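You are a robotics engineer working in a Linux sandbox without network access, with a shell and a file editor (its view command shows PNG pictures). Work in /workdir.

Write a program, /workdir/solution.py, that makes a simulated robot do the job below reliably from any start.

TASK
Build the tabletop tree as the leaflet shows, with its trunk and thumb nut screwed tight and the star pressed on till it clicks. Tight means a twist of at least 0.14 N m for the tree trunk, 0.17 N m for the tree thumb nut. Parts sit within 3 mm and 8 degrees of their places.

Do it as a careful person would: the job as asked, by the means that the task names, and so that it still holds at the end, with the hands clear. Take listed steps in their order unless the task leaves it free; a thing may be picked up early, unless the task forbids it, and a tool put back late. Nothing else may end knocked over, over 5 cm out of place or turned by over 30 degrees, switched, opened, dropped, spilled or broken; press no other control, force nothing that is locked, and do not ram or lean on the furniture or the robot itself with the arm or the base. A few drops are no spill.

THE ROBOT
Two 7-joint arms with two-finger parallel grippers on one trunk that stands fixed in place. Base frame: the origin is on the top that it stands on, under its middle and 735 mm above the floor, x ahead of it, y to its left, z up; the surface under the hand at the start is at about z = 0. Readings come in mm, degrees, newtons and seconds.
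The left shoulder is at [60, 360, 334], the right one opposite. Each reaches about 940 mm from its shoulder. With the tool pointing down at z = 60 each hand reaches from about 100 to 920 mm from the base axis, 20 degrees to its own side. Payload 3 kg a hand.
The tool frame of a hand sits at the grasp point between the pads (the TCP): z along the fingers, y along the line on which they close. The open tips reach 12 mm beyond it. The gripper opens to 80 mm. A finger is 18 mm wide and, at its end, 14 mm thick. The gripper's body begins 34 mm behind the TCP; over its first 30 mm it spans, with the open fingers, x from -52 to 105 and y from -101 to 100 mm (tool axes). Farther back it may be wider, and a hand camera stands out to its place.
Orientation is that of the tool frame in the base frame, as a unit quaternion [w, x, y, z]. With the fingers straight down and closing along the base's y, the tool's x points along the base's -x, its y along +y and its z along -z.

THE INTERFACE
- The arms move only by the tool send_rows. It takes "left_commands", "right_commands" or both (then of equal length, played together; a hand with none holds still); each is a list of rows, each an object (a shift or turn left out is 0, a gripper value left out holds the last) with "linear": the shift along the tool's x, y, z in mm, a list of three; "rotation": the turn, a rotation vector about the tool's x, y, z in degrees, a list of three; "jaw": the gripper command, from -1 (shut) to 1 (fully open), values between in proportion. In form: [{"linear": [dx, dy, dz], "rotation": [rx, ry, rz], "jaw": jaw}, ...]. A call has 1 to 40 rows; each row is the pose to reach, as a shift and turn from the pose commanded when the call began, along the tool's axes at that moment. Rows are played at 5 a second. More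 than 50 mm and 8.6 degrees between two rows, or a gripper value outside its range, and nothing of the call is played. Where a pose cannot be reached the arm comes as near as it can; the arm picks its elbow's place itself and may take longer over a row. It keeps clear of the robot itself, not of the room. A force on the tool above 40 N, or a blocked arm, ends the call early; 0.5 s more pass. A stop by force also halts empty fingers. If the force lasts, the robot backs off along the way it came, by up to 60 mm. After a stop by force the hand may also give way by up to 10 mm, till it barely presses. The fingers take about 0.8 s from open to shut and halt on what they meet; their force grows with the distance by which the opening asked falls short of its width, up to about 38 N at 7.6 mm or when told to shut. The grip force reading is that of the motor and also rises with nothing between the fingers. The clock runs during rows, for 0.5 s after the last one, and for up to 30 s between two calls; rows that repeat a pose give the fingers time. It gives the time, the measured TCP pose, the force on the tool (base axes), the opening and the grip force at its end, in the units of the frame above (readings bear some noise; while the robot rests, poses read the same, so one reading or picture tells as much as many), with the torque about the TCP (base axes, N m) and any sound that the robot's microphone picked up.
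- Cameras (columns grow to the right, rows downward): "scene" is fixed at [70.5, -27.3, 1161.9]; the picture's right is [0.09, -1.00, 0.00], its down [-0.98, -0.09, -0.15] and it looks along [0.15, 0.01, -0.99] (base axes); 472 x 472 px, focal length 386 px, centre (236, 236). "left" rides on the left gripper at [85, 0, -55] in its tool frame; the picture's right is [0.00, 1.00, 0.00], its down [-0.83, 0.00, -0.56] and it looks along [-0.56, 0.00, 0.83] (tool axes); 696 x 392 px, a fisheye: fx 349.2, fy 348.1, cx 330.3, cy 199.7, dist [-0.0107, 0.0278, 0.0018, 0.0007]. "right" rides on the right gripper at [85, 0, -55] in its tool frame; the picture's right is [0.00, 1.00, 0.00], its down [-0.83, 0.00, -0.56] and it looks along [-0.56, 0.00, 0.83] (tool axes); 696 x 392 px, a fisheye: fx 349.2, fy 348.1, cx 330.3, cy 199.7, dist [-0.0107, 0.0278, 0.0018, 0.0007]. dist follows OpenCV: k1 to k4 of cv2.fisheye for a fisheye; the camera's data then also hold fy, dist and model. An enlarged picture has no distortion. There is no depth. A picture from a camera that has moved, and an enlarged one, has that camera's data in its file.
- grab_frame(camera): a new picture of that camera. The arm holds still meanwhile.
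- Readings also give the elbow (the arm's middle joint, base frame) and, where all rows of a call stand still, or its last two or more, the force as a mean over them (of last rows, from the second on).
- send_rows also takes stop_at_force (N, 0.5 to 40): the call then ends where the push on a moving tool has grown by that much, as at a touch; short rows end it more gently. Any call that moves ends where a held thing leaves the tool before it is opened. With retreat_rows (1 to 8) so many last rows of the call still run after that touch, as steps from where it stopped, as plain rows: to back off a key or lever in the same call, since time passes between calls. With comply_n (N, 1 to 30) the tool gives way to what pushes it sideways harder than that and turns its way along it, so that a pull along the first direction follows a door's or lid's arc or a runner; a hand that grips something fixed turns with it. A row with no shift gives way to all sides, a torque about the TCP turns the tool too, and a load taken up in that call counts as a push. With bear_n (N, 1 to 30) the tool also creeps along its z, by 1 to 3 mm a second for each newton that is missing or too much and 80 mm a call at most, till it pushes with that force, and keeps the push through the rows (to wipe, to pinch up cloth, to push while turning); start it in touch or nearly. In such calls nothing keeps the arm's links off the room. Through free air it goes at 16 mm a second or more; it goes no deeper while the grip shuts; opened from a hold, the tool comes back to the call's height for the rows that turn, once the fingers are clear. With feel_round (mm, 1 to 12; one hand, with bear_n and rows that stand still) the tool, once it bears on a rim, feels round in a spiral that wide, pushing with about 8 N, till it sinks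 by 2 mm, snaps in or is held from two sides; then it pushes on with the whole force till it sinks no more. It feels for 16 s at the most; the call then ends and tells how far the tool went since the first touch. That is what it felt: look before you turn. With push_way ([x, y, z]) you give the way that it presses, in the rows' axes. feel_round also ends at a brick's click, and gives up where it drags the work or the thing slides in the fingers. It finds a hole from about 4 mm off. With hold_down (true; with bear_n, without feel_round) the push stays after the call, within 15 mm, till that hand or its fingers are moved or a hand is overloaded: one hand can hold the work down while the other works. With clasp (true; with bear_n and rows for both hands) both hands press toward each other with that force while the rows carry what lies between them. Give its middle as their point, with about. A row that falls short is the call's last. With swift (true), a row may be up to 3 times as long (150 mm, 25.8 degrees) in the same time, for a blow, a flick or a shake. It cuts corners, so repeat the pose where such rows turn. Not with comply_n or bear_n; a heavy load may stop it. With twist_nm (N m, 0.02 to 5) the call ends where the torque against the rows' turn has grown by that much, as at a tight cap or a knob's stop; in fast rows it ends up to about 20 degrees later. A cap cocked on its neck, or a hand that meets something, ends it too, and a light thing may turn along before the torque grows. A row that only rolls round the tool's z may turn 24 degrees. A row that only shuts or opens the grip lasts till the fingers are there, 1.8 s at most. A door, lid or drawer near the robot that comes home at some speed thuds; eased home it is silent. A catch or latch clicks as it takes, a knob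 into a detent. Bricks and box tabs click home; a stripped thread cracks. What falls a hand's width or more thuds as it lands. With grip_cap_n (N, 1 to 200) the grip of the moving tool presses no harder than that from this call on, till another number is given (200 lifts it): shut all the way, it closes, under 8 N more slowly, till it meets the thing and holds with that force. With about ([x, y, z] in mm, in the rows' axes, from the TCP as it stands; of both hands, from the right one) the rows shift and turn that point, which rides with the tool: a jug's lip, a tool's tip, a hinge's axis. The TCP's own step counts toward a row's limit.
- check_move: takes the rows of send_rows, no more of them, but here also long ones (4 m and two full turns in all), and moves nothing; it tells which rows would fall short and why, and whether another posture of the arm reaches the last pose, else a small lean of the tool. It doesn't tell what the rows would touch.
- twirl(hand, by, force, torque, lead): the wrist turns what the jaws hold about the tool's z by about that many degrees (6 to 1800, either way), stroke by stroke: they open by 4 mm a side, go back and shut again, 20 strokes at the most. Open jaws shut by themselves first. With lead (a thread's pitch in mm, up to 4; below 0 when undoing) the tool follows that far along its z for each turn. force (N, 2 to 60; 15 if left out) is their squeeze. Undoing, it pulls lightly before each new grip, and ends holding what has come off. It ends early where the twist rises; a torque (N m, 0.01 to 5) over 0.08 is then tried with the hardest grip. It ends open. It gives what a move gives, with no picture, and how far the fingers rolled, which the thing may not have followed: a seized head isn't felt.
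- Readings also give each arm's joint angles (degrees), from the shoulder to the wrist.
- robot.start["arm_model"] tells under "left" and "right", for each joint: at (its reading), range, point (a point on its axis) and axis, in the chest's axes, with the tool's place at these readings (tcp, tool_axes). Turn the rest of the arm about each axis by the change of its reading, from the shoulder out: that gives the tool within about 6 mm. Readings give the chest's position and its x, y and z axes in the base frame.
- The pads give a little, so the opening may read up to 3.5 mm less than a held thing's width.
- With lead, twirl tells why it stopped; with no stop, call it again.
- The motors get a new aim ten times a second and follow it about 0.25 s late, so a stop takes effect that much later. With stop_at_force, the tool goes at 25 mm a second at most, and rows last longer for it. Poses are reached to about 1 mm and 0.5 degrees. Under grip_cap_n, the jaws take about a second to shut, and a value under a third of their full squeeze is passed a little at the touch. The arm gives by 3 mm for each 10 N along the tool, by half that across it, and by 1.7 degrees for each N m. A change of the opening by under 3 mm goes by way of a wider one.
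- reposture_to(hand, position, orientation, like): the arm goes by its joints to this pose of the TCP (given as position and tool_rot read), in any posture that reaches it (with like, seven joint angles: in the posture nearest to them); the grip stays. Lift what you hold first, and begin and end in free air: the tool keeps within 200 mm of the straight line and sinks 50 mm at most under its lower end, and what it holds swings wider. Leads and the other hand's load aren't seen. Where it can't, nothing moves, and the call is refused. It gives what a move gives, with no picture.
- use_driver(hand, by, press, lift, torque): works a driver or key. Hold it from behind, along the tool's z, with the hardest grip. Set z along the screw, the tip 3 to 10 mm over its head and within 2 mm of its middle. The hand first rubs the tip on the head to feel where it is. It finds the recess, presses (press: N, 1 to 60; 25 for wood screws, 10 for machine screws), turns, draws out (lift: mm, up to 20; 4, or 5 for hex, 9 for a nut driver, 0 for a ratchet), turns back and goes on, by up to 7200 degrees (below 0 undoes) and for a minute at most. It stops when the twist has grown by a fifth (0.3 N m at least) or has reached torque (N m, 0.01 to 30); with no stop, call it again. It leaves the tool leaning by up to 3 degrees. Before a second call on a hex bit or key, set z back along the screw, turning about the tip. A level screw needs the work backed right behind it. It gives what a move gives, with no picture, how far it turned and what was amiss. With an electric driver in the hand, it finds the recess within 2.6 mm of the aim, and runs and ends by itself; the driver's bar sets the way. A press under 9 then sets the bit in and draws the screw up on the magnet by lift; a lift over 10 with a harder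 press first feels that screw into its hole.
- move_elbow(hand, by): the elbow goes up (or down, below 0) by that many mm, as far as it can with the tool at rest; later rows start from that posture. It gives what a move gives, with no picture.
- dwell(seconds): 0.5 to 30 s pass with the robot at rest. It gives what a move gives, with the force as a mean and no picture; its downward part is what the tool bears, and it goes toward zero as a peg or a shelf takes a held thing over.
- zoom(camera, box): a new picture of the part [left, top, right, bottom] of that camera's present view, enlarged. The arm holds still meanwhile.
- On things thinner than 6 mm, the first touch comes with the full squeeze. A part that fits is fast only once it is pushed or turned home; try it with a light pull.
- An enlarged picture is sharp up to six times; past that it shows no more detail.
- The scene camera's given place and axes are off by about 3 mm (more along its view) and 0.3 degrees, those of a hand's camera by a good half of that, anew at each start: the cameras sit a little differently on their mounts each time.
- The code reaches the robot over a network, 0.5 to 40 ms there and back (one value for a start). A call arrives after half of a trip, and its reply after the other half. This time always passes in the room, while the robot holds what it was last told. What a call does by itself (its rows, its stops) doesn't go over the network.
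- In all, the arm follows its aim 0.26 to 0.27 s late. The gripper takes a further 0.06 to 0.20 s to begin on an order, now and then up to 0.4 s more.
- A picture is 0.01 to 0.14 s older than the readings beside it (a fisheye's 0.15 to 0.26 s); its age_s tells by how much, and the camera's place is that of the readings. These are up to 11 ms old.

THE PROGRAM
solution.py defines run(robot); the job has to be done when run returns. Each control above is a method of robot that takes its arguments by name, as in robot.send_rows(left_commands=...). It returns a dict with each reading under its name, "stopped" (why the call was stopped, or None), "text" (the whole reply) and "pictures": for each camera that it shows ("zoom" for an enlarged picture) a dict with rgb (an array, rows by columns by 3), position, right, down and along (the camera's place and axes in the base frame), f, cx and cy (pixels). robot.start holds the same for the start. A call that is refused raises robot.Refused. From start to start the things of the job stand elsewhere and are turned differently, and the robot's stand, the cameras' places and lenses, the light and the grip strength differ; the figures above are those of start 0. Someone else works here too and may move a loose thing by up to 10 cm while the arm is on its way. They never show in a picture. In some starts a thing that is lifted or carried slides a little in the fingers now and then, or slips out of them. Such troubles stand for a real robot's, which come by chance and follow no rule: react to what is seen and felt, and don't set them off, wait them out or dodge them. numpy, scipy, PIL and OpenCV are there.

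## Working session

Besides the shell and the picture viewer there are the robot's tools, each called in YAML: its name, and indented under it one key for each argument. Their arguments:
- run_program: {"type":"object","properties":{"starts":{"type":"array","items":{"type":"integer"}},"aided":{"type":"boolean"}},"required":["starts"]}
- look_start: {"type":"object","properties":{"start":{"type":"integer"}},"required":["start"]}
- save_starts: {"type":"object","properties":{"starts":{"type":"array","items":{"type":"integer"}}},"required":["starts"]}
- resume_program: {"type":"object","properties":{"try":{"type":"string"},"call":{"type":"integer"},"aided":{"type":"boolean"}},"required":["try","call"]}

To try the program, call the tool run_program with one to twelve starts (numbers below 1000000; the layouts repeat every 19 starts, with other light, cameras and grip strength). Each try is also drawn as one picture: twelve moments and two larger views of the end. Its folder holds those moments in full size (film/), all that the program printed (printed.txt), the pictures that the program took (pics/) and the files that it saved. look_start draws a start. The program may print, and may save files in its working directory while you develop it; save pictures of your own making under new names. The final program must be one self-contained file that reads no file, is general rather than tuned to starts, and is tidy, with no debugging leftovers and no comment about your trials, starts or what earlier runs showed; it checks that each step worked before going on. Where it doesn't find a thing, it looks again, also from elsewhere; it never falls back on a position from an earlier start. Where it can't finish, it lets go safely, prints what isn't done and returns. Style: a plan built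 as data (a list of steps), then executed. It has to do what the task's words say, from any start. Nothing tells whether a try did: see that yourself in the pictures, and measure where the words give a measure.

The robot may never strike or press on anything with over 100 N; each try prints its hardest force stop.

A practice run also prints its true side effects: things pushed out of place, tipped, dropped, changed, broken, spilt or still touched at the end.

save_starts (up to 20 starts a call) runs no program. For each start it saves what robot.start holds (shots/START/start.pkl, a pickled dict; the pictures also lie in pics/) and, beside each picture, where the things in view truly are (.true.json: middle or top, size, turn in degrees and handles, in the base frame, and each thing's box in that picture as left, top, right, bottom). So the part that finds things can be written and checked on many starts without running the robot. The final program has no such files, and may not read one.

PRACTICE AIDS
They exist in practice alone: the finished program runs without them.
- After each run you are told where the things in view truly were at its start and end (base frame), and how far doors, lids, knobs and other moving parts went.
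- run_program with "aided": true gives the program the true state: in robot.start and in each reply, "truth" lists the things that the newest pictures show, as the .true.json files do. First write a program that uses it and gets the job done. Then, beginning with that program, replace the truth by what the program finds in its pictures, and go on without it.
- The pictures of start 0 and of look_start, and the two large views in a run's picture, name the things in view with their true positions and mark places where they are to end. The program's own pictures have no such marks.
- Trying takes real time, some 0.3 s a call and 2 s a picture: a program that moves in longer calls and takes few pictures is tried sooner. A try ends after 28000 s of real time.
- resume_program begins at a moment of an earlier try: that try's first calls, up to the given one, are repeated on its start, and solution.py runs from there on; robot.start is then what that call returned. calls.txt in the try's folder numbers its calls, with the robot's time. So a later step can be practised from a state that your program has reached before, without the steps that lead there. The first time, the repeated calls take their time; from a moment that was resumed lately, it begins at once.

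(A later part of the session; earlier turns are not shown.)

```bash
cd /workdir; ls; wc -l src/*; cat src/f_arm.py
```

```text
__pycache__
build.py
dev.py
devlog.py
mont.py
pics
runs
shots
solution.py
src
start0
tmp
tv.py
tw.py
   83 src/a_geometry.py
  176 src/b_shapes.py
  243 src/c_vision.py
  234 src/d_scene.py
  340 src/e_plan.py
  185 src/f_arm.py
  190 src/g_world.py
  477 src/h_job.py
 1928 total
# ---------------------------------------------------------------- an arm


def up(height, pose):
    return shift(z=height) @ pose


def straight(start, goal, step=ROW_SHIFT):
    """Poses a row apart on the straight way to the goal."""
    change, count = untwist(inv(start) @ goal), max(1, int(np.ceil(rows_between(start, goal, step) - 0.01)))
    return [start @ twist(change * (i + 1) / count) for i in range(count)]


class Arm:
    """One arm with its hand, its camera, and the part that it holds."""

    def __init__(self, robot, side):
        self.robot, self.side, self.reading = robot, side, robot.start
        self.reach = Reach(robot.start["arm_model"][side], robot.start["chest position"])
        self.camera = Camera(robot.start["pictures"][side], self.pose)
        self.aim, self.doubt = self.pose, 1.0  # the commanded pose, as far as it is known
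        self.part = self.hold = None
        self.still = self.clicked = False

    def read(self, name):
        return np.array(self.reading[f"{self.side}_{name}"], float)

    @property
    def pose(self):
        return make_pose(Rotation.from_quat(np.roll(self.read("tool_rot"), -1)).as_matrix(), self.read("position"))

    def riders(self, tool):
        """The fingers, and the part in them if there is one, at a pose of the tool."""
        riders = [Thing(fingers(round(float(self.read("finger_gap")))), tool)]
        return riders + [Thing(self.part.shape, tool @ inv(self.hold.tool))] if self.part else riders

    def call(self, control, goal=None, **options):
        """Uses a control of the robot and tells why it was stopped, if it was."""
        try:
            self.reading = getattr(self.robot, control)(**options)
        except self.robot.Refused as refusal:
            raise Trouble(f"{control} was refused: {refusal}")
        self.still = control == "dwell"
        self.clicked |= bool(re.search("heard.*(snap|click)", self.reading["text"]))
        if goal is not None and not self.reading["stopped"]:
            self.aim, self.doubt = goal, self.doubt + 0.02 + rows_between(self.aim, goal, 150) ** 2 / 4
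        elif not self.still:
            self.aim, self.doubt = self.pose, 0.25
        if self.part and self.read("finger_gap") < max(self.hold.width - 6, self.hold.width / 3):
            name, self.part = self.part.name, None
            raise Trouble(f"the {name} has left the fingers")
        return self.reading["stopped"]

    def rows(self, poses, opening=None):
        jaw = {} if opening is None else {"jaw": float(np.clip(opening / 40 - 1, -1, 1))}
        steps = (untwist(inv(self.aim) @ pose).tolist() for pose in poses)
        return {f"{self.side}_commands": [{"linear": step[:3], "rotation": step[3:], **jaw} for step in steps]}

    def play(self, poses, opening=None, step=ROW_SHIFT, **options):
        """Moves through poses on straight lines, and tells whether something stopped it."""
        poses = [pose for ends in zip([self.aim, *poses], poses) for pose in straight(*ends, step)]
        while True:
            far = [i for i, pose in enumerate(poses) if norm(untwist(inv(self.aim) @ pose)[3:]) > 150]
            count = min(40, len(poses), *far)
            if self.call("send_rows", poses[count - 1], **self.rows(poses[:count], opening), **options):
                return True
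            if rows_between(self.pose, poses[count - 1], 12) > 1:
                self.aim = self.pose
                raise Trouble(f"the {self.side} hand fell short")
            if count == len(poses):
                return False
            poses = straight(self.aim, poses[count], step) + poses[count + 1:]

    def move(self, *poses, opening=None):
        """Moves through free air and comes to rest, where the measured pose corrects the commanded one."""
        if self.play([*poses, poses[-1]], opening):
            raise Trouble(f"the {self.side} arm was stopped: {self.reading['stopped']}")
        if norm(self.read("wrist_force")) < 2.5:
            miss = untwist(inv(self.aim) @ self.pose)
            gain = 1 if norm(miss[:3]) > 2.5 else self.doubt / (self.doubt + 0.25)
            self.aim, self.doubt = self.aim @ twist(gain * miss), 0.25 * gain

    def feel(self, goal, force, step):
        """Moves in short rows till the goal or a touch, and tells whether there was one."""
        way = unit(origin(goal) - origin(self.aim))
        touched = self.play([goal], step=step, stop_at_force=force)
        if touched and "row's line" in self.reading["text"]:
            self.aim = shift(*way * (way @ (origin(self.pose) - origin(goal)))) @ goal
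        return touched

    def bear(self, poses, force, **options):
        """Moves through poses while pressing down, and keeps pressing. Tells whether something stopped it."""
        stopped = self.play(poses, bear_n=force, hold_down=True, push_way=(-self.aim[2, :3]).tolist(), **options)
        self.doubt = 9
        return stopped

    def glide(self, *corners, opening=None):
        """Moves on straight lines, and pauses at each corner so as not to cut it."""
        corners = [b for a, b in zip([self.aim, *corners], corners) if rows_between(a, b) > 0.02]
        if corners or opening is not None:
            self.move(*np.repeat(corners or [self.aim], 2, 0)[:-1], opening=opening)

    def swing(self, goal):
        """Goes by the joints, in stages over which the tool keeps near a straight line."""
        start, end = self.read("joint angles"), self.reach.posture(goal)
        for angles in np.linspace(start, end, int(abs(end - start)[:6].max() / 55) + 2)[1:]:
            pose = self.reach.forward(angles)[0]
            if self.call("reposture_to", hand=self.side, position=origin(pose).tolist(), like=angles.tolist(),
                         orientation=np.roll(Rotation.from_matrix(pose[:3, :3]).as_quat(), 1).tolist()):
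                raise Trouble(f"the {self.side} arm was stopped: {self.reading['stopped']}")

    def free_glide(self, start, goal, space):
        """The start and the goal, raised so that the straight way between them is free."""
        way = np.array([start, *straight(start, goal)])
        lifts = space.headroom(self, way) if space and rows_between(start, goal) > 0.01 else 0
        level = np.where(lifts > 1, way[:, 2, 3] + lifts, 0).max()
        return [up(max(0, level - end[2, 3]), end) for end in (start, goal)]

    def free_swing(self, start, goal, space):
        """The start and the goal, raised so that the way by the joints between them is free."""
        ends = [start, goal]
        while space:
            a, b = (self.reach.posture(end) for end in ends)
            way = [self.reach.forward(angles)[0] for angles in np.linspace(a, b, 8 + int(abs(b - a).max() / 4))]
            lifts = space.headroom(self, np.array(way))
            if lifts.max() < 2:
                break
            nearer = int(2 * lifts.argmax() >= len(way))
            ends[nearer] = up(lifts.max() + 6, ends[nearer])
        return ends

    def travel(self, goal, space=None, opening=None):
        """Goes up, over what stands in the way, and down to the goal. Long ways go by the joints."""
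        if rows_between(self.aim, goal) < 3:
            return self.glide(*self.free_glide(self.aim, goal, space), goal, opening=opening)
        leaving = self.free_glide(self.aim, self.reach.handy(self.aim), space)
        coming = self.free_glide(self.reach.handy(goal), goal, space)
        start, end = self.free_swing(leaving[1], coming[0], space)
        self.glide(*leaving, start)
        self.swing(end)
        self.glide(*coming, goal, opening=opening)

    def jaws(self, opening):
        self.call("send_rows", self.aim, **self.rows([self.aim], opening))

    def grip(self, width):
        """Shuts the fingers on something that is expected to be so wide."""
        self.jaws(0)
        if not max(width - 4.5, width / 2) < self.read("finger_gap") < width + 2:
            raise Trouble(f"the fingers shut to {self.read('finger_gap')} mm, not on {width:.0f} mm")

    def let_go(self, margin=10):
        self.part = None
        self.jaws(self.read("finger_gap") + margin)

    def zoom(self, box):
        if not self.still:
            self.call("dwell", seconds=0.5)
        picture = self.robot.zoom(camera=self.side, box=[int(v) for v in box])["pictures"]["zoom"]
        return View(picture, self.camera, self.pose, self.riders(self.pose))

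    def look(self, thing, margin):
        """An enlarged picture of a thing and the margin around it."""
        points = apply(thing.pose, thing.shape.corners)[:, None] + grid(1, 1, 0, step=1) * margin
        pixels = self.camera.pixels(apply(inv(Eye(self.camera, self.pose, ()).pose), points.reshape(-1, 3)))
        low, high = pixels.min(0).clip(0, self.camera.size), pixels.max(0).clip(0, self.camera.size)
        half = np.clip((high - low).max() / 2, 50, self.camera.size.min() / 2)
        middle = ((low + high) / 2).clip(half, self.camera.size - half)
        return self.zoom([*(middle - half), *(middle + half)])

    def calibrate(self):
        """Finds how the camera really sits on the hand, from the open fingers. Tells whether it could."""
        self.camera.fix = np.eye(4)
        views = [self.zoom(box) for box in ((110, 262, 240, 392), (430, 262, 560, 392))]
        for view in views:
            view.screens = []
        eye, tool = views[0].pose, views[0].tool
        rough = search(OPEN_PADS, [tool], views, grid(8, 8, 6, step=0.8) @ eye[:3, :3].T)[0][1]
        start = inv(eye) @ tool @ inv(rough) @ eye
        step = adjust(OPEN_PADS, views, lambda x, view: eye @ inv(start @ twist(x)) @ inv(eye) @ tool,
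                      (2, 2, 2, 0.1, 0.1, 0.3), (2, 1.5, 1, 0.6, 0.4, 0.3))
        self.camera.fix = start @ twist(step)
        return agreement(OPEN_PADS, tool, views) > 0.65
```

```bash
cd /workdir; cat src/h_job.py
```

```text
# ---------------------------------------------------------------- the job

ATTEMPTS = 3
# Where a hole is tried for, after the first and after the second look.
PECKS = [[(0, 0), (0, 0), *ring(1.5, 0, 5)[:, 0, :2]], [(0, 0), *ring(2, 0, 6)[:, 0, :2], *ring(3.6, 0, 10)[:, 0, :2]]]
# The sideways shifts that free a part which has caught on the rod.
WIGGLE = [(1.5, 0), (1.5, 0), (-1.5, 0), (-1.5, 0), (0, 0), (0, 1.5), (0, 1.5), (0, -1.5), (0, -1.5), (0, 0)]
THREAD_LENGTH, THREAD_PITCH = 27, 1
# The tool at the trunk's foot, leaning so that the rod passes the hand: drawn back, gripping, and while it turns.
FOOT_WAY = [pose @ holds([(-5.5, 0, 21, 28, 0)], [-49])[0].tool for pose in (shift(-25), UPRIGHT, turn(z=-15), turn(z=-30))]
# The tool with its shut fingertips on the base, leaning away from the rod.
STEADYING = {side: [replace(hold, tool=turn(z=side * yaw) @ hold.tool) for yaw in range(35, 95, 5)
                    for hold in holds([(radius, 0, BASE_TOP + 13, 0, 0) for radius in (60, 68)], (52, 61), 55)]
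             for side in (-1, 1)}


class Job(World):
    """The steps of the work. Each raises Trouble if its check fails."""

    def __init__(self, robot, parts):
        super().__init__(robot, parts)
        self.grudges = collections.Counter()

    def first_ways(self, arms, grips):
        """Each hold with each arm, disliked the more the oftener it has failed."""
        return [Way(hold.cost + self.grudges[arm, hold], arm, hold) for arm in arms for hold in grips]

    def all_holds(self, part):
        return self.first_ways(self.arms, part.holds)

    def seatings(self, part, space, before):
        """The ways to bring a part to its seat. What is screwed on is held straight from above."""
        before = [way for way in before if not part.screwed or lean(UPSIDE_DOWN @ way.hold.tool) < 7]
        return ways(before, space, self.seat(part), part.twins, max(part.fall, 1))

    def space_at(self, part):
        """The space as it will be when it is a part's turn."""
        earlier = [other for other in self.parts[:self.parts.index(part)] if not other.placed]
        things = [thing for thing in self.things(part) if thing not in earlier]
        return Space(things + [Thing(other.shape, self.seat(other)) for other in earlier], self.floor)

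    def free_spots(self, part, space, rest):
        """Poses in which a part would rest on the table well clear of all else, the handiest first."""
        places = grid(280, 520, 0, step=35) + (440, 0, 0)
        places[:, 2] = self.floor.at(places)
        places = places[(places[:, 2] < CLUTTER_TOP) & (norm((places - origin(self.base.pose))[:, :2]) > 190)]
        poses = np.array([shift(*place) @ turn(z=yaw) @ rest
                          for place in places for yaw in ((0, 45, 90, 135) if len(part.twins) == 2 else [0])])
        floors = self.floor.at(np.array([apply(pose, part.shape.corners * (1.15, 1.8, 1)) for pose in poses]))
        poses = poses[(np.ptp(floors, axis=1) == 0) & (space.lifts(space.hand[-1:], poses, part.shape)[0] < 5)]
        room = norm(poses[:, None, :3, 3] - [thing.middle for thing in self.things(part)]).min(1).clip(0, 140)
        return poses[np.argsort(norm(poses[:, :3, 3] - (400, 0, 0)) / 6 - room)]

    def detour(self, part, takes, space, then):
        """The best way to set a part down elsewhere, with what it costs in all. then gives the ways on from a spot."""
        best, tried = (np.inf, None), []
        for spot in self.free_spots(part, space, part.rests[0]):
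            if all(rows_between(spot, other, 9) > 5 for other in tried) and len(tried) < (30 if best[1] is None else 12):
                tried.append(spot)
                puts = ways(takes, space, spot, part.twins)
                if least(puts) < best[0]:
                    best = min(best, (least(puts) + then(spot), puts[0]), key=lambda item: item[0])
        return best

    def takings(self, part, space):
        """The ways to lift a part from where it is."""
        before = self.all_holds(part)
        takes = ways(before, space, part.pose, part.twins)
        if least(takes) > 5 and len(part.twins) == 2:
            takes = cheapest_first(takes + swung_ways(before, space, part))
        return takes

    def improve(self, part):
        """Gives the best way to take a part to the tree in its turn, and a way to move it first if that is better."""
        later = self.space_at(part)
        seatings = self.seatings(part, later, self.all_holds(part))
        direct = ways(seatings, later, part.pose, part.twins)
        if least(direct) > least(seatings) + 4.5 and part.shape is not STAR:
            now = self.space(part)
            cost, put = self.detour(part, self.takings(part, now)[:12], now,
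                                    lambda spot: least(ways(seatings, later, spot, part.twins)))
            if cost + 1 < least(direct):
                return None, put
        return (direct or [None])[0], None

    def make_room(self, current):
        """Moves parts out of the way that the growing tree would make hard to take."""
        for part in self.parts[self.parts.index(current) + 1:]:
            if part.pose is not None and norm((part.middle - self.base.middle)[:2]) < 220:
                now, later = (least(self.takings(part, space)) for space in (self.space(part), self.space_at(part)))
                if later > now + 2:
                    self.relocate(part, self.improve(part)[1])

    def relocate(self, part, put):
        if put:
            self.take(part, put.before)
            self.set_down(put)

    def fetch(self, part):
        """Gets a part into a hold in which it can go on the tree, by way of another spot or hand if need be."""
        for arm in self.arms:
            if arm.part:
                self.clear_for(arm)
                return arm
        for _ in range(3):
            take, put = self.improve(part)
            if take:
                return self.take(part, take)
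            if not put:
                break
            self.relocate(part, put)
        return self.hand_over(part)

    def hand_over(self, part):
        space = self.space(part)
        way = meeting(self.takings(part, space)[:40], self.seatings(part, space, self.all_holds(part)))
        if not way:
            part.pose = None
            raise Trouble("no way to take it")
        giver, taker = self.take(part, way.before), way.arm
        self.grudges[taker, way.hold] += 1.5
        giver.travel(way.pose @ giver.hold.tool, self.space())
        self.sight_held(giver)
        tool = giver.pose @ inv(giver.hold.tool) @ way.hold.tool
        taker.travel(tool @ shift(z=-140), opening=way.hold.opening)
        taker.move(tool @ shift(z=-40))
        try:
            if taker.feel(tool, 4, 3):
                raise Trouble("the hand met something")
            taker.grip(way.hold.width)
            taker.part, taker.hold = part, way.hold
            giver.let_go(14)
        finally:
            free = taker if giver.part else giver
            free.move(free.aim @ shift(z=-140))
            self.park(free)
        return taker

    def take(self, part, way):
        """Grips a part, and lifts it unless it is on the rod."""
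        arm, twin, loose = way.arm, inv(part.pose) @ way.pose, not self.on_rod(part)
        self.clear_for(arm)
        self.grudges[arm, way.hold] += 1.5
        if loose:
            arm.jaws(80)
            self.sight(arm, part, way.tool)
        again = ways([way], self.space(part), part.pose, [twin], way.short + 2.5)
        if not again:
            raise Misjudged("no room for the hand")
        tool = again[0].tool
        arm.travel(up(45, tool), self.space(), way.hold.opening)
        if arm.feel(up(18, tool), 4, 4) or arm.feel(tool, 3, 2):
            if arm.pose[2, 3] > tool[2, 3] + 3:
                arm.move(up(45, arm.aim))
                part.pose = None
                raise Trouble("the hand met something")
            arm.move(up(1, arm.aim))
        pose, part.pose = again[0].pose, None
        arm.grip(way.hold.width)
        x, _, z = origin(inv(pose @ way.hold.tool) @ arm.pose)
        arm.part, arm.hold = part, Hold(way.hold.tool @ shift(x, 0, z), way.hold.width)
        if loose:
            arm.play([up(20, arm.aim)], step=8)
        self.grudges[arm, way.hold] -= 1.5
        return arm

    def set_down(self, way):
        arm, part = way.arm, way.arm.part
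        tool = way.pose @ arm.hold.tool
        arm.travel(up(40, tool), self.space())
        arm.feel(up(6, tool), 4, 4) or arm.feel(up(-8, tool), 2.5, 1)
        arm.let_go(14)
        part.pose = way.pose
        arm.move(up(45, arm.aim))

    def put_away(self, arm):
        """Sets down what a hand holds, at any free spot."""
        space = self.space()
        for rest in resting(arm.part.shape, UPRIGHT) + arm.part.rests[1:]:
            for spot in self.free_spots(arm.part, space, rest)[:60]:
                puts = ways([Way(0, arm, arm.hold)], space, spot, arm.part.twins, 6)
                if least(puts) < 6:
                    return self.set_down(puts[0])
        raise Trouble("no room to set it down")

    def seating(self, arm):
        """The best way to bring what a hand holds to its seat."""
        found = self.seatings(arm.part, self.space(), [Way(0, arm, arm.hold)])
        if not found:
            raise Trouble("it sits badly in the fingers")
        return found[0]

    def bring(self, part):
        """Fetches a part and finds the tip that it goes on. Gives the arm that holds it."""
        arm = self.fetch(part)
        self.sight_tip(arm, self.seating(arm).tool)
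        return arm

    def enter(self, arm):
        """Sets the held part's hole over the tip. Gives the way on down to its seat."""
        for pecks in PECKS:
            self.sight_held(arm)
            way = self.seating(arm)
            seat = way.pose
            arm.travel(up(arm.part.rim + 9, seat @ way.hold.tool), self.space())
            for peck in pecks:
                way.pose = shift(*peck) @ seat
                level = up(arm.part.rim, way.pose @ way.hold.tool)
                arm.move(up(2.5, level))
                arm.feel(up(-5, level), 3.5, 0.8)
                if arm.pose[2, 3] < level[2, 3] - 3.3:
                    return way
            arm.move(up(40, level))
        raise Trouble("the hole was not found")

    def regrip(self, part):
        """Takes hold of a part that is on the rod, and turns it into line. Gives the way on down to its seat."""
        space, seat = self.space(part), self.seat(part)
        height, yaw = self.offset(part)
        part.pose = up(height, seat @ turn(z=yaw))
        takes = cheapest_first(take for way in self.seatings(part, space, self.all_holds(part))[:30]
                               for take in ways([way], space, part.pose, [inv(seat) @ way.pose]))
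        if not takes:
            raise Trouble("no way to take hold of it on the rod")
        arm, way = self.take(part, takes[0]), takes[0].before
        way.hold = arm.hold
        with contextlib.suppress(Trouble):
            arm.play([up(height + 0.5, self.about_rod(angle) @ way.pose @ way.hold.tool)
                      for angle in np.linspace(yaw, 0, 2 + int(abs(yaw) / 3))])
        return way

    def offset(self, part):
        """How far a part on the rod is above its seat, and how far it is turned out of line."""
        miss = inv(self.seat(part)) @ part.pose
        return miss[2, 3], wrap(heading(miss), 180) * (len(part.twins) == 2)

    def inspect(self, part, way):
        """Looks at a part that has been let go on the rod, and tells whether it sits in its place."""
        arm, tool, part.pose = way.arm, way.tool, self.seat(part)
        views = self.stereo(arm, part, tool, 25)
        part.pose = None
        if not self.find_on_rod(part, views, 36):
            views = self.stereo(arm, self.parts[0], up(part.rim + 40, way.pose @ way.hold.tool), part.shape.radius)
            if not self.find_on_rod(part, views):
                raise Trouble("it is not on the tree")
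        height, yaw = self.offset(part)
        part.placed = abs(height) < 2.6 and abs(yaw) < 5
        if part.placed:
            part.pose = self.seat(part)
        return part.placed

    def lower(self, arm, tool, force, step):
        """Lowers a part along the rod, wiggling it where it catches. Tells whether it got down."""
        for _ in range(5):
            if arm.aim[2, 3] < tool[2, 3] + 0.5 or not arm.feel(tool, force, step) or arm.aim[2, 3] < tool[2, 3] + 2.5:
                return True
            arm.play([shift(x, y, -1.2) @ arm.aim for x, y in WIGGLE])
        return False

    def slide(self, part, way):
        """Takes a part slowly past the end of the rod's thread, quickly along the rod, and slowly to its seat."""
        stages = [(part.rim - THREAD_LENGTH - 5, 3, 1), (way.short + (17 if part.mouth else 4), 6, 4), (-1, 4, 1.2)]
        with contextlib.suppress(Trouble):
            for height, force, step in stages:
                height = max(height, way.short if way.short > 1 else -1)
                if not self.lower(way.arm, up(height, way.pose @ way.hold.tool), force, step):
                    break
        way.arm.let_go()

    def thread(self, part):
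        """Slides a part down the rod, and sets it right if it does not come to sit in its place."""
        if self.on_rod(part):
            way = self.any_seating(part)
        else:
            way = self.enter(self.bring(part))
            self.slide(part, way)
        for _ in range(3):
            if self.inspect(part, way):
                return
            way = self.regrip(part)
            self.slide(part, way)
        raise Trouble("it does not sit in its place")

    def any_seating(self, part):
        """A way for an empty hand to come to a part's seat, with the other arm parked."""
        found = self.seatings(part, self.space(part), self.all_holds(part))
        if not found:
            raise Trouble("its place is out of reach")
        self.clear_for(found[0].arm)
        return found[0]

    def pressing(self, helper):
        """The best way to press on the base with the arm well clear of a hand that works on the rod."""
        place = origin(self.base.pose)
        found = ways(self.first_ways([helper], STEADYING[helper.reach.side]), self.space(self.base), shift(*place), [UPRIGHT], 1)
        if not found:
            raise Trouble("no room for both hands")
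        balls = helper.reach.solve(np.array([way.tool for way in found]))[2]
        gaps = norm(balls[:, :, None] - place - np.outer(range(240, 440, 40), (0, 0, 1))).min((1, 2))
        return found[np.argmin([way.cost for way in found] + ((215 - gaps).clip(0) / 25) ** 2)]

    @contextlib.contextmanager
    def steadied(self, arm):
        """The other hand presses on the base while this one works on the rod. This one leaves first."""
        helper = self.other(arm)
        press = self.pressing(helper)
        self.grudges[helper, press.hold] += 1
        try:
            self.park(arm)
            helper.travel(up(25, press.tool), self.space(), 0)
            if not helper.feel(up(-10, press.tool), 3, 2) or helper.pose[2, 3] > press.tool[2, 3] + 5:
                raise Trouble("the fingers did not find the base")
            helper.bear([helper.aim] * 8, 18)
            yield
        finally:
            for leaving in (arm, helper):
                with contextlib.suppress(Trouble):
                    leaving.move(up(50, leaving.pose))
                    self.park(leaving)

    @contextlib.contextmanager
    def spun_down(self, part):
        """Spins a part down its thread while the base is steadied. Gives the way that the spinning hand has come."""
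        if self.on_rod(part):
            way = self.any_seating(part)
            self.sight_tip(way.arm, way.tool)
            way.pose = shift(*origin(self.seat(part)) - origin(way.pose)) @ way.pose
        else:
            way = self.seating(self.bring(part))
        arm = way.arm
        with self.steadied(arm):
            arm.travel(up(part.rim + 60, way.tool), self.space(), None if arm.part else way.hold.opening)
            if arm.part:
                way = self.enter(arm)
                for _ in range(2):
                    arm.feel(up(-3, way.tool), 4, 1)
            elif arm.feel(up(self.offset(part)[0], way.tool), 3, 3):
                raise Trouble("the hand met something")
            height, stopped = max(0, arm.pose[2, 3] - way.tool[2, 3]), False
            while height > -1 and not stopped:
                turns = min(2, height / THREAD_PITCH + 1.2)
                stopped = arm.call("twirl", hand=arm.side, by=float(360 * turns), force=20, lead=THREAD_PITCH)
                arm.part, part.pose, height = None, self.seat(part), height - turns * THREAD_PITCH
                arm.move(up(max(0, height), way.tool))
            yield way

    def twist(self, arm):
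        """The torque with which the hand tightens, about the rod."""
        torques = []
        for _ in range(4):
            arm.call("dwell", seconds=0.5)
            lever = (origin(arm.pose) - origin(self.base.pose)) / 1000
            torques.append(arm.read("ft_torque")[2] + np.cross(lever, arm.read("wrist_force"))[2])
        return np.mean(torques)

    def tighten(self, arm, width, torque, stroke, push):
        """Grips and turns about the rod in ever smaller steps, pressing down. Tells whether the torque is reached."""
        try:
            arm.grip(width)
            rod = apply(inv(arm.pose), (*origin(self.base.pose)[:2], arm.pose[2, 3])) * (1, 0, 1)
            arm.bear([arm.aim] * 5, push)
            lacking = torque
            while lacking > 0 and stroke > 0:
                axis, step = shift(*apply(arm.aim, rod)), np.clip(lacking / 0.015, 1.5, 8)
                arm.bear([axis @ turn(z=-angle) @ inv(axis) @ arm.aim for angle in np.arange(1.5, step + 3, 1.5).clip(0, step)],
                         push, twist_nm=0.2)
                lacking, stroke = torque - self.twist(arm), stroke - step
        finally:
            arm.let_go(14)
        return lacking <= 0

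    def screw_trunk(self, part, torque):
        """Spins the trunk on by its rod, then tightens it by its foot, which gives the fingers more purchase."""
        with self.spun_down(part):
            pass
        for _ in range(5):
            arm, frame = self.foot_grip(part)
            self.clear_for(arm)
            arm.travel(up(60, frame @ FOOT_WAY[0]), self.space(), 50)
            if arm.feel(frame @ FOOT_WAY[0], 4, 4) or arm.feel(frame @ FOOT_WAY[1], 3, 2):
                arm.move(up(10, frame @ FOOT_WAY[0]))
                raise Trouble("the hand met something")
            arm.move(frame @ FOOT_WAY[1])
            try:
                part.placed = self.tighten(arm, 28, torque, 26, 8)
            finally:
                arm.move(up(3, arm.pose @ inv(FOOT_WAY[1]) @ FOOT_WAY[0]))
            if part.placed:
                return
        raise Trouble("it does not get tight")

    def foot_grip(self, part):
        """The arm and the side from which the trunk's foot is best turned."""
        frames, space = part.pose @ np.array(ALL_TURNS), self.space(part)
        costs = {(arm, side): cost / len(FOOT_WAY) + self.grudges[arm, side] for arm in self.arms for side, cost in
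                 enumerate(sum(space.rate(arm.reach, frames @ tool, 50, 0.5)[0] for tool in FOOT_WAY))}
        arm, side = min(costs, key=costs.get)
        if np.isinf(costs[arm, side]):
            raise Trouble("no room to grip the foot")
        self.grudges[arm, side] += 1
        return arm, frames[side]

    def screw_nut(self, part, torque):
        with self.spun_down(part) as way:
            for _ in range(8):
                way.arm.glide(way.tool)
                if self.tighten(way.arm, way.hold.width, torque, 40, 2):
                    break
            else:
                raise Trouble("it does not get tight")
        if not self.inspect(part, way):
            raise Trouble("it does not sit in its place")

    def press_star(self, part, force):
        """Presses the star on till it clicks, or till it bears the force at its seat."""
        way = self.regrip(part) if self.on_rod(part) else self.enter(self.bring(part))
        arm, home = way.arm, False
        arm.clicked = False
        with contextlib.suppress(Trouble):
            while not home and arm.aim[2, 3] > way.tool[2, 3] - 10:
                arm.play([up(-1, arm.aim)], step=0.5)
                home = arm.read("wrist_force")[2] > (force / 3 if arm.clicked else force)
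        arm.let_go()
        part.placed = self.inspect(part, way) and home
        if not part.placed:
            raise Trouble("it has not clicked into its place")

    def carry_out(self, action, part, *details):
        """Tries a step till it is done, looking at the table anew after any trouble."""
        doubtful = False
        for _ in range(ATTEMPTS):
            try:
                for arm in self.arms:
                    if arm.part and not (arm.part is part and self.seatings(part, self.space(), [Way(0, arm, arm.hold)])):
                        self.put_away(arm)
                if self.floor is None:
                    self.look_for(self.base, *self.parts)
                elif doubtful or part.pose is None:
                    self.look_for(self.base, part)
                if not any(arm.part for arm in self.arms):
                    self.make_room(part)
                action(self, part, *details)
                return True
            except Trouble as trouble:
                print(f"{part.name}: {trouble}")
                doubtful = not isinstance(trouble, Misjudged)
        return False

    def withdraw(self):
        for arm in self.arms:
            with contextlib.suppress(Trouble):
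                if arm.part:
                    self.put_away(arm)
            with contextlib.suppress(Trouble):
                self.park(arm)


def make_plan():
    """The leaflet's steps, each an action, a part and the action's details."""
    plan = [(Job.screw_trunk, trunk(), 0.2), (Job.thread, round_part("collar", "red", COLLAR, BASE_TOP, fall=165))]
    for tier, (size, length) in enumerate([("longest", 190), ("long", 155), ("short", 120), ("shortest", 85)]):
        level = BASE_TOP + 28 + 40 * tier
        if tier:
            plan.append((Job.thread, round_part("bead", "wood", BEAD, level - 14, fall=110)))
        plan += [(Job.thread, bough(size, colour, length, level)) for colour in ("dark", "pale")]
    return plan + [(Job.screw_nut, round_part("thumb nut", "gold", NUT, level + 26), 0.23), (Job.press_star, star(), 20)]


def run(robot):
    plan = make_plan()
    job = Job(robot, [part for _, part, *_ in plan])
    for step in plan:
        if not job.carry_out(*step):
            break
    job.withdraw()
    undone = [part.name for part in job.parts if not part.placed]
    print("Not done: " + ", ".join(undone) if undone else "The tree is built.")
```

```bash
cd /workdir; cat src/e_plan.py
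```

```text
# ---------------------------------------------------------------- the parts and how they can be held

UPRIGHT, ON_SIDE, UPSIDE_DOWN = np.eye(4), turn(x=90), turn(x=180)
HALF_TURNS, ALL_TURNS = [UPRIGHT, turn(z=180)], [turn(z=yaw) for yaw in range(0, 360, 15)]


@dataclass(eq=False)
class Hold:
    """The tool's pose in a part's frame, the width between the pads, and how much it is disliked."""
    tool: np.ndarray
    width: float
    cost: float = 0.0
    spare: float = 14.0

    @property
    def opening(self):
        return min(80, self.width + self.spare)

    def clears(self, other):
        """Whether two hands can come to these holds, and leave them, without touching."""
        points = np.vstack([HAND.skin, *both_fingers([FINGER.skin], self.opening)])
        places = [inv(other.tool @ shift(z=-a)) @ self.tool @ shift(z=-b) for a, b in ((0, 0), (0, 25), (25, 0), (50, 0))]
        return all(shape.distance(apply(place, points)) > berth
                   for place in places for shape, berth in ((fingers(round(other.opening)), 5), (HAND, 12)))


@dataclass(eq=False)
class Part(Thing):
    twins: list = None  # the turns that leave it looking the same
    holds: list = None
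    seat: np.ndarray = None  # its pose on the finished tree
    mouth: float = 0.0  # the height in it at which its hole begins
    fall: float = 0.0  # how far it may be left to slide down the rod
    screwed: bool = False
    placed: bool = False

    def __post_init__(self):
        self.holds = [hold for hold in self.holds if HAND.distance(apply(inv(hold.tool), self.shape.skin)) > 3]

    @property
    def rim(self):
        """How far above its seat it is when its hole meets the tip."""
        return BASE_TOP + (STUD_TOP if self.shape is TRUNK else TRUNK_TOP) - self.seat[2, 3] - self.mouth


def holds(pinches, pitches, liked=0, roll=0):
    """Holds with the pads' middle at (x, y, z, width, cost), closing along y or along y rolled about x."""
    return [Hold(shift(x, y, z) @ turn(x=roll) @ pointing(0, pitch) @ shift(z=-PAD), width,
                 cost + abs(wrap(pitch - liked)) / 25)
            for x, y, z, width, cost in pinches for pitch in pitches]


def crosswise(grips):
    return [replace(hold, tool=turn(z=90) @ hold.tool) for hold in grips]


def round_part(name, colour, shape, level, fall=0):
    """A ring that goes on the rod. If it has far to go, the hand leans to let the rod pass."""
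    width, _, height = np.ptp(shape.corners, axis=0)
    liked, grips = 36 if fall else 0, []
    for pitch in (0, 12, 24, 36, -15, -30):
        lowest = 1.6 + (12 - PAD) * np.cos(np.radians(pitch)) + 9 * abs(np.sin(np.radians(pitch)))
        grips += holds([(max(0, pitch) / 15, 0, max(lowest, 0.6 * height), width, 0)], [pitch], liked)
    grips += holds([(-4, 0, 0.6 * height, width, 0), (0, 0, height / 2, width, 1)], (-50, -60, -90), liked)
    ways = [UPRIGHT, shift(z=height) @ UPSIDE_DOWN]
    rests = resting(shape, UPRIGHT, ON_SIDE)
    if shape is COLLAR:
        grips += crosswise(holds([(0, 0, 6, width, 3)], (150, 180, 210), 180))
        ways, rests = [UPRIGHT], rests + resting(shape, UPSIDE_DOWN)
    return Part(shape, None, name, colour, rests, [way @ spin for way in ways for spin in ALL_TURNS], grips,
                shift(z=level), fall=fall, screwed=not fall)


def bough(size, colour, length, level):
    shape = bough_shape(length, colour == "dark")
    offsets = [x for x in (21, 27, 33, 39, 45, 52, 59) if x <= length / 2 - 15]
    grips = holds([(-x, 0, 14.5, 14, x / 30) for x in offsets], (0, -10, -20, -30), -10)
    grips += holds([(side * x, 0, 14.5, 14, 1 + x / 30) for x in offsets[:4] for side in (-1, 1)], (15, 30), 15)
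    grips += holds([(x, 0, 11.5, 14, 4) for x in (-26, 26)], (150, 180, 210), 180)
    ends = [side * x for side in (-1, 1) for x in {13, min(40, length / 2 - 29.5)}]
    for roll in (90, -90):
        grips += holds([(x, 4.5 * np.sign(-roll), 13, 26, 4) for x in ends], (-20, 0, 15, 30), 0, roll)
    return Part(shape, None, f"{size} {colour} bough", colour, resting(shape, UPRIGHT, ON_SIDE, UPSIDE_DOWN), HALF_TURNS,
                grips, shift(z=level) @ turn(z=90 * (colour == "dark")), mouth=13 * (colour == "pale"))


def trunk():
    grips = holds([(0, 0, TRUNK_TOP - 16.5, 6, 0)], [0]) + holds([(x, 0, z, 6, 2) for x in (0, -3) for z in (85, 105)], [-60])
    return Part(TRUNK, None, "trunk", "wood", resting(TRUNK, UPRIGHT, turn(x=-93.5)), ALL_TURNS, grips,
                shift(z=BASE_TOP), screwed=True)


def star():
    grips = holds([(0, 0, 31, 12, 0)], (0, 15, 30, -15, -30)) + holds([(0, 0, 31, 12, 2)], (60, -60))
    grips += crosswise(holds([(x, 0, 35, 57, 4) for x in (-6, 6)], (-60, -90, -120, 60, 90, 120)))
    return Part(STAR, None, "star", "gold", [shift(z=8)] + resting(STAR, ON_SIDE), HALF_TURNS, grips,
                shift(z=BASE_TOP + TRUNK_TOP - 10) @ turn(z=90))


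# ---------------------------------------------------------------- reach and clearance

ROW_SHIFT, ROW_TURN = 45, 8


class Trouble(Exception):
    """Something went wrong that another attempt may mend."""


class Misjudged(Trouble):
    """A close look has shown that a plan does not fit. A new plan needs no new look."""


class Reach:
    """Where an arm's elbow and wrist go, with the elbow up, and how near its joints come to their stops."""

    def __init__(self, model, chest):
        points, tcp = np.add(model["point"], chest), np.add(model["tcp"], chest)
        self.joints = list(zip(points, np.array(model["axis"]), model["at"]))
        self.tool, self.shoulder = make_pose(np.transpose(model["tool_axes"]), tcp), points[1]
        self.upper, self.fore = norm(points[3] - points[1]), norm(points[4] - points[3])
        self.back = (tcp - points[5]) @ model["tool_axes"][2]
        self.aside = norm(np.cross(tcp - points[5], model["tool_axes"][2]))
        self.kink = np.arccos(abs(unit(points[4] - points[3]) @ model["axis"][4]))
        self.side = np.sign(self.shoulder[1])
        self.rolls = np.sort(np.array(model["range"][6]) * self.side)

    def solve(self, poses):
        """For many poses: the strain (inf out of reach), the wrist's roll, and points along the arm."""
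        ahead = poses[:, :3, 2]
        wrist = flange = poses[:, :3, 3] - self.back * ahead
        for _ in range(8):
            span, way = norm(wrist - self.shoulder), unit(wrist - self.shoulder)
            hinge = unit(np.cross((0, 0, 1), way))
            bend = np.arccos(np.clip((span ** 2 + self.fore ** 2 - self.upper ** 2) / (2 * span * self.fore), -1, 1))
            link, fore = (way * np.cos(a)[:, None] + np.cross(hinge, way) * np.sin(a)[:, None]
                          for a in (bend, bend + self.kink))
            out = unit(np.cross(ahead, np.cross(fore, ahead) + 0.5 * hinge))
            wrist = flange - self.aside * out
        axis = np.cross(out, ahead)
        flex = np.degrees(np.arctan2((fore * out).sum(1), (fore * ahead).sum(1)))
        roll = np.degrees(np.arctan2(-(poses[:, :3, 1] * out).sum(1), -(poses[:, :3, 0] * out).sum(1)))
        roll = self.rolls.mean() + wrap(roll - self.rolls.mean())
        room = np.array([(span - 240) / 55, (self.upper + self.fore - 12 - span) / 50,
                         (flex + 20) / 25, (165 - flex) / 20, (axis * hinge).sum(1) / 0.5,
                         (roll - self.rolls[0] - 14) / 20, (self.rolls[1] - 14 - roll) / 20,
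                         (norm(flange[:, :2] - self.shoulder[:2] * (1, -1)) - 200) / 30])
        sound = (room > 0).all(0)
        elbow = wrist - self.fore * link
        balls = [flange + 30 * ahead, flange - 30 * ahead, wrist + 30 * axis, wrist - 30 * axis]
        balls += [wrist + (elbow - wrist) * share for share in np.linspace(0, 1, 6)]
        strain = (2 * (1 - room).clip(0) ** 2).sum(0) + abs(roll - self.rolls.mean()) / 600
        return np.where(sound, strain, np.inf), roll, np.stack(balls, 1)

    def forward(self, angles):
        """The tool's pose at these joint angles, and a point and the axis of each joint."""
        pose, points, axes = np.eye(4), [], []
        for (point, axis, rest), angle in zip(self.joints, angles):
            points.append(apply(pose, point))
            axes.append(pose[:3, :3] @ axis)
            pose = pose @ shift(*point) @ turn(*axis * (angle - rest)) @ shift(*-point)
        return pose @ self.tool, np.array(points), np.array(axes)

    def posture(self, pose):
        """Joint angles for a pose. The elbow is up, and tucked in where it would stand out behind the shoulder."""
        _, rolls, balls = self.solve(pose[None])
        x, y, _ = balls[0, 4] - self.shoulder
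        inward = -self.side * np.degrees(np.arctan2(y, x))
        tuck = max(inward, 0) * np.clip((400 - np.hypot(x, y)) / 200, 0, 0.7)
        angles = np.array([inward - tuck, 0, tuck, 120, 0, 60, rolls[0] * self.side])
        for _ in range(40):
            tool, points, axes = self.forward(angles)
            miss = np.r_[(origin(pose) - origin(tool)) / 4, untwist(pose @ inv(tool))[3:]]
            if norm(miss) < 0.1:
                return angles
            slopes = np.hstack([np.cross(np.radians(axes), origin(tool) - points) / 4, axes])
            slopes[2] = 0
            step = slopes @ np.linalg.solve(slopes.T @ slopes + 1e-3 * np.eye(6), miss)
            angles += step / max(1, abs(step).max() / 15)
        raise Trouble("the place is out of reach")

    def handy(self, pose):
        """The pose, moved sideways to where the hand can rise freely: neither near the robot nor far out."""
        if pose[2, 3] > 380:
            return pose
        pose = shift(max(0, 200 - pose[0, 3])) @ pose
        for back, berth in ((0, 250), (self.back, 335)):
            point = apply(pose, (0, 0, -back))[:2]
            home, away = self.shoulder[:2] - point, point - abs(self.shoulder[:2]) * (1, np.sign(point[1]))
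            way = unit(unit(away) + 0.8 * unit(home))
            pose = shift(*way * (np.sqrt((away @ way) ** 2 + max(0, berth ** 2 - away @ away)) - away @ way)) @ pose
        return shift(*unit(home) * max(0, norm(home) - 690)) @ pose


def rows_between(start, goal, step=ROW_SHIFT):
    change = untwist(inv(start) @ goal)
    return max(norm(change[:3]) / step, norm(change[3:]) / ROW_TURN)


class Space:
    """What an arm that comes from above has to keep clear of, as maps of heights for several berths."""
    BERTHS, COSTS, ARM = (3, 6, 11, 18), (2.5, 1.2, 0.5), 60

    def __init__(self, things, floor):
        def finer(heights):
            return np.kron(heights, np.ones((2, 2))).astype(np.float32)

        def walls(berth):
            return finer(np.where((floor.points(0)[..., :2] + berth > floor.high + (60, 0)).any(-1), 900, -99))

        def topped(tops, things):
            for thing in things:
                points = apply(thing.pose, np.vstack([thing.shape.skin, thing.shape.edges[:, 0]]))
                np.maximum.at(tops.reshape(-1), self.cells(*points.T[:2]), points[:, 2])
            return cv2.morphologyEx(tops, cv2.MORPH_CLOSE, np.ones((5, 5)))

        def roof(tops, berth, least):
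            size = 2 * round(berth / 2) + 1
            grown = cv2.dilate(tops, cv2.getStructuringElement(cv2.MORPH_ELLIPSE, (size, size)))
            return np.maximum(grown + 0.7 * berth, ground + least)

        ground = finer(floor.heights)
        robot = [thing for thing in things if thing.shape in (COLUMN, MAST)]
        low = topped(np.where(ground == CLUTTER_TOP, ground, -99), [thing for thing in things if thing not in robot])
        high = topped(np.maximum(low, walls(0)), robot)
        self.hand = [roof(high, berth, 4) for berth in self.BERTHS]
        self.tips = [roof(high, berth - 1.4, 1) for berth in self.BERTHS]
        self.arm = [np.maximum(roof(high, self.ARM, self.ARM), walls(110))]
        self.hand_air = [np.maximum(roof(low, 18, 4) + 10, CLUTTER_TOP)]
        self.arm_air = [roof(low, self.ARM, self.ARM)]

    @staticmethod
    def cells(x, y):
        rows, columns = 2 * np.array(Floor.CELLS)
        x, y = (((v - corner) / 2 + 1).astype(np.int32) for v, corner in zip((x, y), Floor.CORNER.tolist()))
        return x.clip(0, rows - 1) * columns + y.clip(0, columns - 1)

    def under(self, roofs, x, y, z):
        """For each roof, how far each row of points has to be raised to clear it."""
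        cells = self.cells(x, y)
        return np.array([(roof.take(cells) - z).max(-1) for roof in roofs])

    def lifts(self, roofs, poses, shape):
        poses = poses.astype(np.float32)
        return self.under(roofs, *(poses[:, :3, :3] @ shape.skin.T.astype(np.float32) + poses[:, :3, 3:]).swapaxes(0, 1))

    def hand_lifts(self, tools, openings):
        apart = np.tile(np.eye(4), (len(tools), 1, 1))
        apart[:, 1, 3] = np.asarray(openings) / 2
        return np.max([self.lifts(self.hand, tools, HAND)] +
                      [self.lifts(self.tips, tools @ side @ apart, FINGER) for side in HALF_TURNS], 0)

    def headroom(self, arm, tools):
        """How far each tool pose has to be raised for the arm to move sideways freely."""
        riders = [(HAND, UPRIGHT), *((FINGER, side @ shift(y=y)) for side in HALF_TURNS for y in (5, 20, 40))]
        riders += [(thing.shape, thing.pose) for thing in arm.riders(UPRIGHT)[1:]]
        lifts = [self.lifts(self.hand_air, tools @ pose, shape) for shape, pose in riders]
        return np.max(lifts + [self.under(self.arm_air, *arm.reach.solve(tools)[2].transpose(2, 0, 1))], 0)[0].clip(0)

    def rate(self, reach, tools, openings, slack=0.0, rises=(0, 80, 200)):
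        """The cost of coming down to each tool pose, and how far above it, up to slack, the hand has to stop."""
        costs, shorts = np.where(tools[:, 2, 2] < -0.45, 0.0, np.inf), np.zeros(len(tools))
        solved = [reach.solve(shift(z=rise) @ tools) for rise in rises]
        costs += np.max([strain for strain, _, _ in solved], 0)
        fine = np.isfinite(costs)
        lifts = self.hand_lifts(tools[fine], np.broadcast_to(openings, len(tools))[fine])
        short = np.maximum(lifts[0], self.under(self.arm, *solved[0][2][fine].transpose(2, 0, 1))[0]).clip(0)
        costs[fine] += np.where(short > slack, np.inf, np.minimum(short, 2) + short / 25 + self.COSTS @ (lifts[1:] > short))
        shorts[fine] = short
        return costs, shorts


@dataclass
class Way:
    """An arm and its hold on a part, the part's pose among its twins, and how far above that the hand stops."""
    cost: float
    arm: object
    hold: Hold
    pose: np.ndarray = None
    short: float = 0.0
    before: object = None

    @property
    def tool(self):
        return shift(z=self.short) @ self.pose @ self.hold.tool


def ways(before, space, pose, twins, slack=2.5):
    """Goes on from earlier ways, each with its arm and hold, to a pose of the part. The cheapest comes first."""
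    poses, found = pose @ np.array(twins), []
    for arm in dict.fromkeys(way.arm for way in before):
        own = [way for way in before if way.arm is arm]
        tools = (poses @ np.array([way.hold.tool for way in own])[:, None]).reshape(-1, 4, 4)
        openings = np.repeat([way.hold.opening for way in own], len(poses))
        costs, shorts = (v.reshape(len(own), -1) for v in space.rate(arm.reach, tools, openings, slack))
        found += [Way(way.cost + costs[i, best], arm, way.hold, poses[best], shorts[i, best], way)
                  for i, (way, best) in enumerate(zip(own, costs.argmin(1)))]
    return cheapest_first(found)


def cheapest_first(found):
    return sorted((way for way in found if np.isfinite(way.cost)), key=lambda way: way.cost)


def swung_ways(before, space, part):
    """Ways to take a part with the fingers at an angle to it, so that it swings into line as they shut."""
    found = []
    for way, skew in itertools.product(before, (0, 20, 40, 60)):
        grip, poses = shift(*origin(way.hold.tool @ shift(z=PAD))), []
        for twin, side in itertools.product(part.twins, {-skew, skew}):
            pads = shift(*origin(part.pose @ twin @ grip))
            swing = pads @ np.array([turn(z=yaw) for yaw in np.linspace(0, side, 5)]) @ inv(pads) @ part.pose @ twin
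            if space.lifts(space.hand[:1], swing[1:], part.shape).max() < 12:
                poses += [swing[-1] @ grip @ turn(x=roll) @ inv(grip) for roll in (0, -18, 18)]
        if poses:
            slant = np.radians(skew)
            hold = replace(way.hold, spare=way.hold.width * (1 / np.cos(slant) - 1) + 18 * np.tan(slant) + 16)
            found += ways([Way(way.cost + 1 + skew / 20, way.arm, hold)], space, UPRIGHT, poses, 10.5)
    return found


def meeting(takes, seatings):
    """The best way for the other hand to take a part over in the air, each hand coming from its own side."""
    poses = np.array([make_pose(axes, (400, 0, 420)) for axes in Rotation.create_group("I").as_matrix()])
    poses = np.vstack([poses @ twist([0, 0, 0, *off]) for off in grid(16, 16, 16, step=16)])

    def strains(way):
        tools = poses @ way.hold.tool
        across, down = -way.arm.reach.side * tools[:, 1, 2], -tools[:, 2, 2]
        return np.where((across > 0.5) & (down > 0.15), way.cost + way.arm.reach.solve(tools)[0] - down, np.inf)

    pairs = itertools.product(*([(way, strains(way)) for way in group] for group in (takes, seatings)))
    found = [Way((a + b).min(), taker.arm, taker.hold, poses[(a + b).argmin()], before=giver)
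             for (giver, a), (taker, b) in pairs if giver.arm is not taker.arm]
    return next((way for way in cheapest_first(found) if way.hold.clears(way.before.hold)), None)


def least(found):
    return found[0].cost if found else np.inf
```

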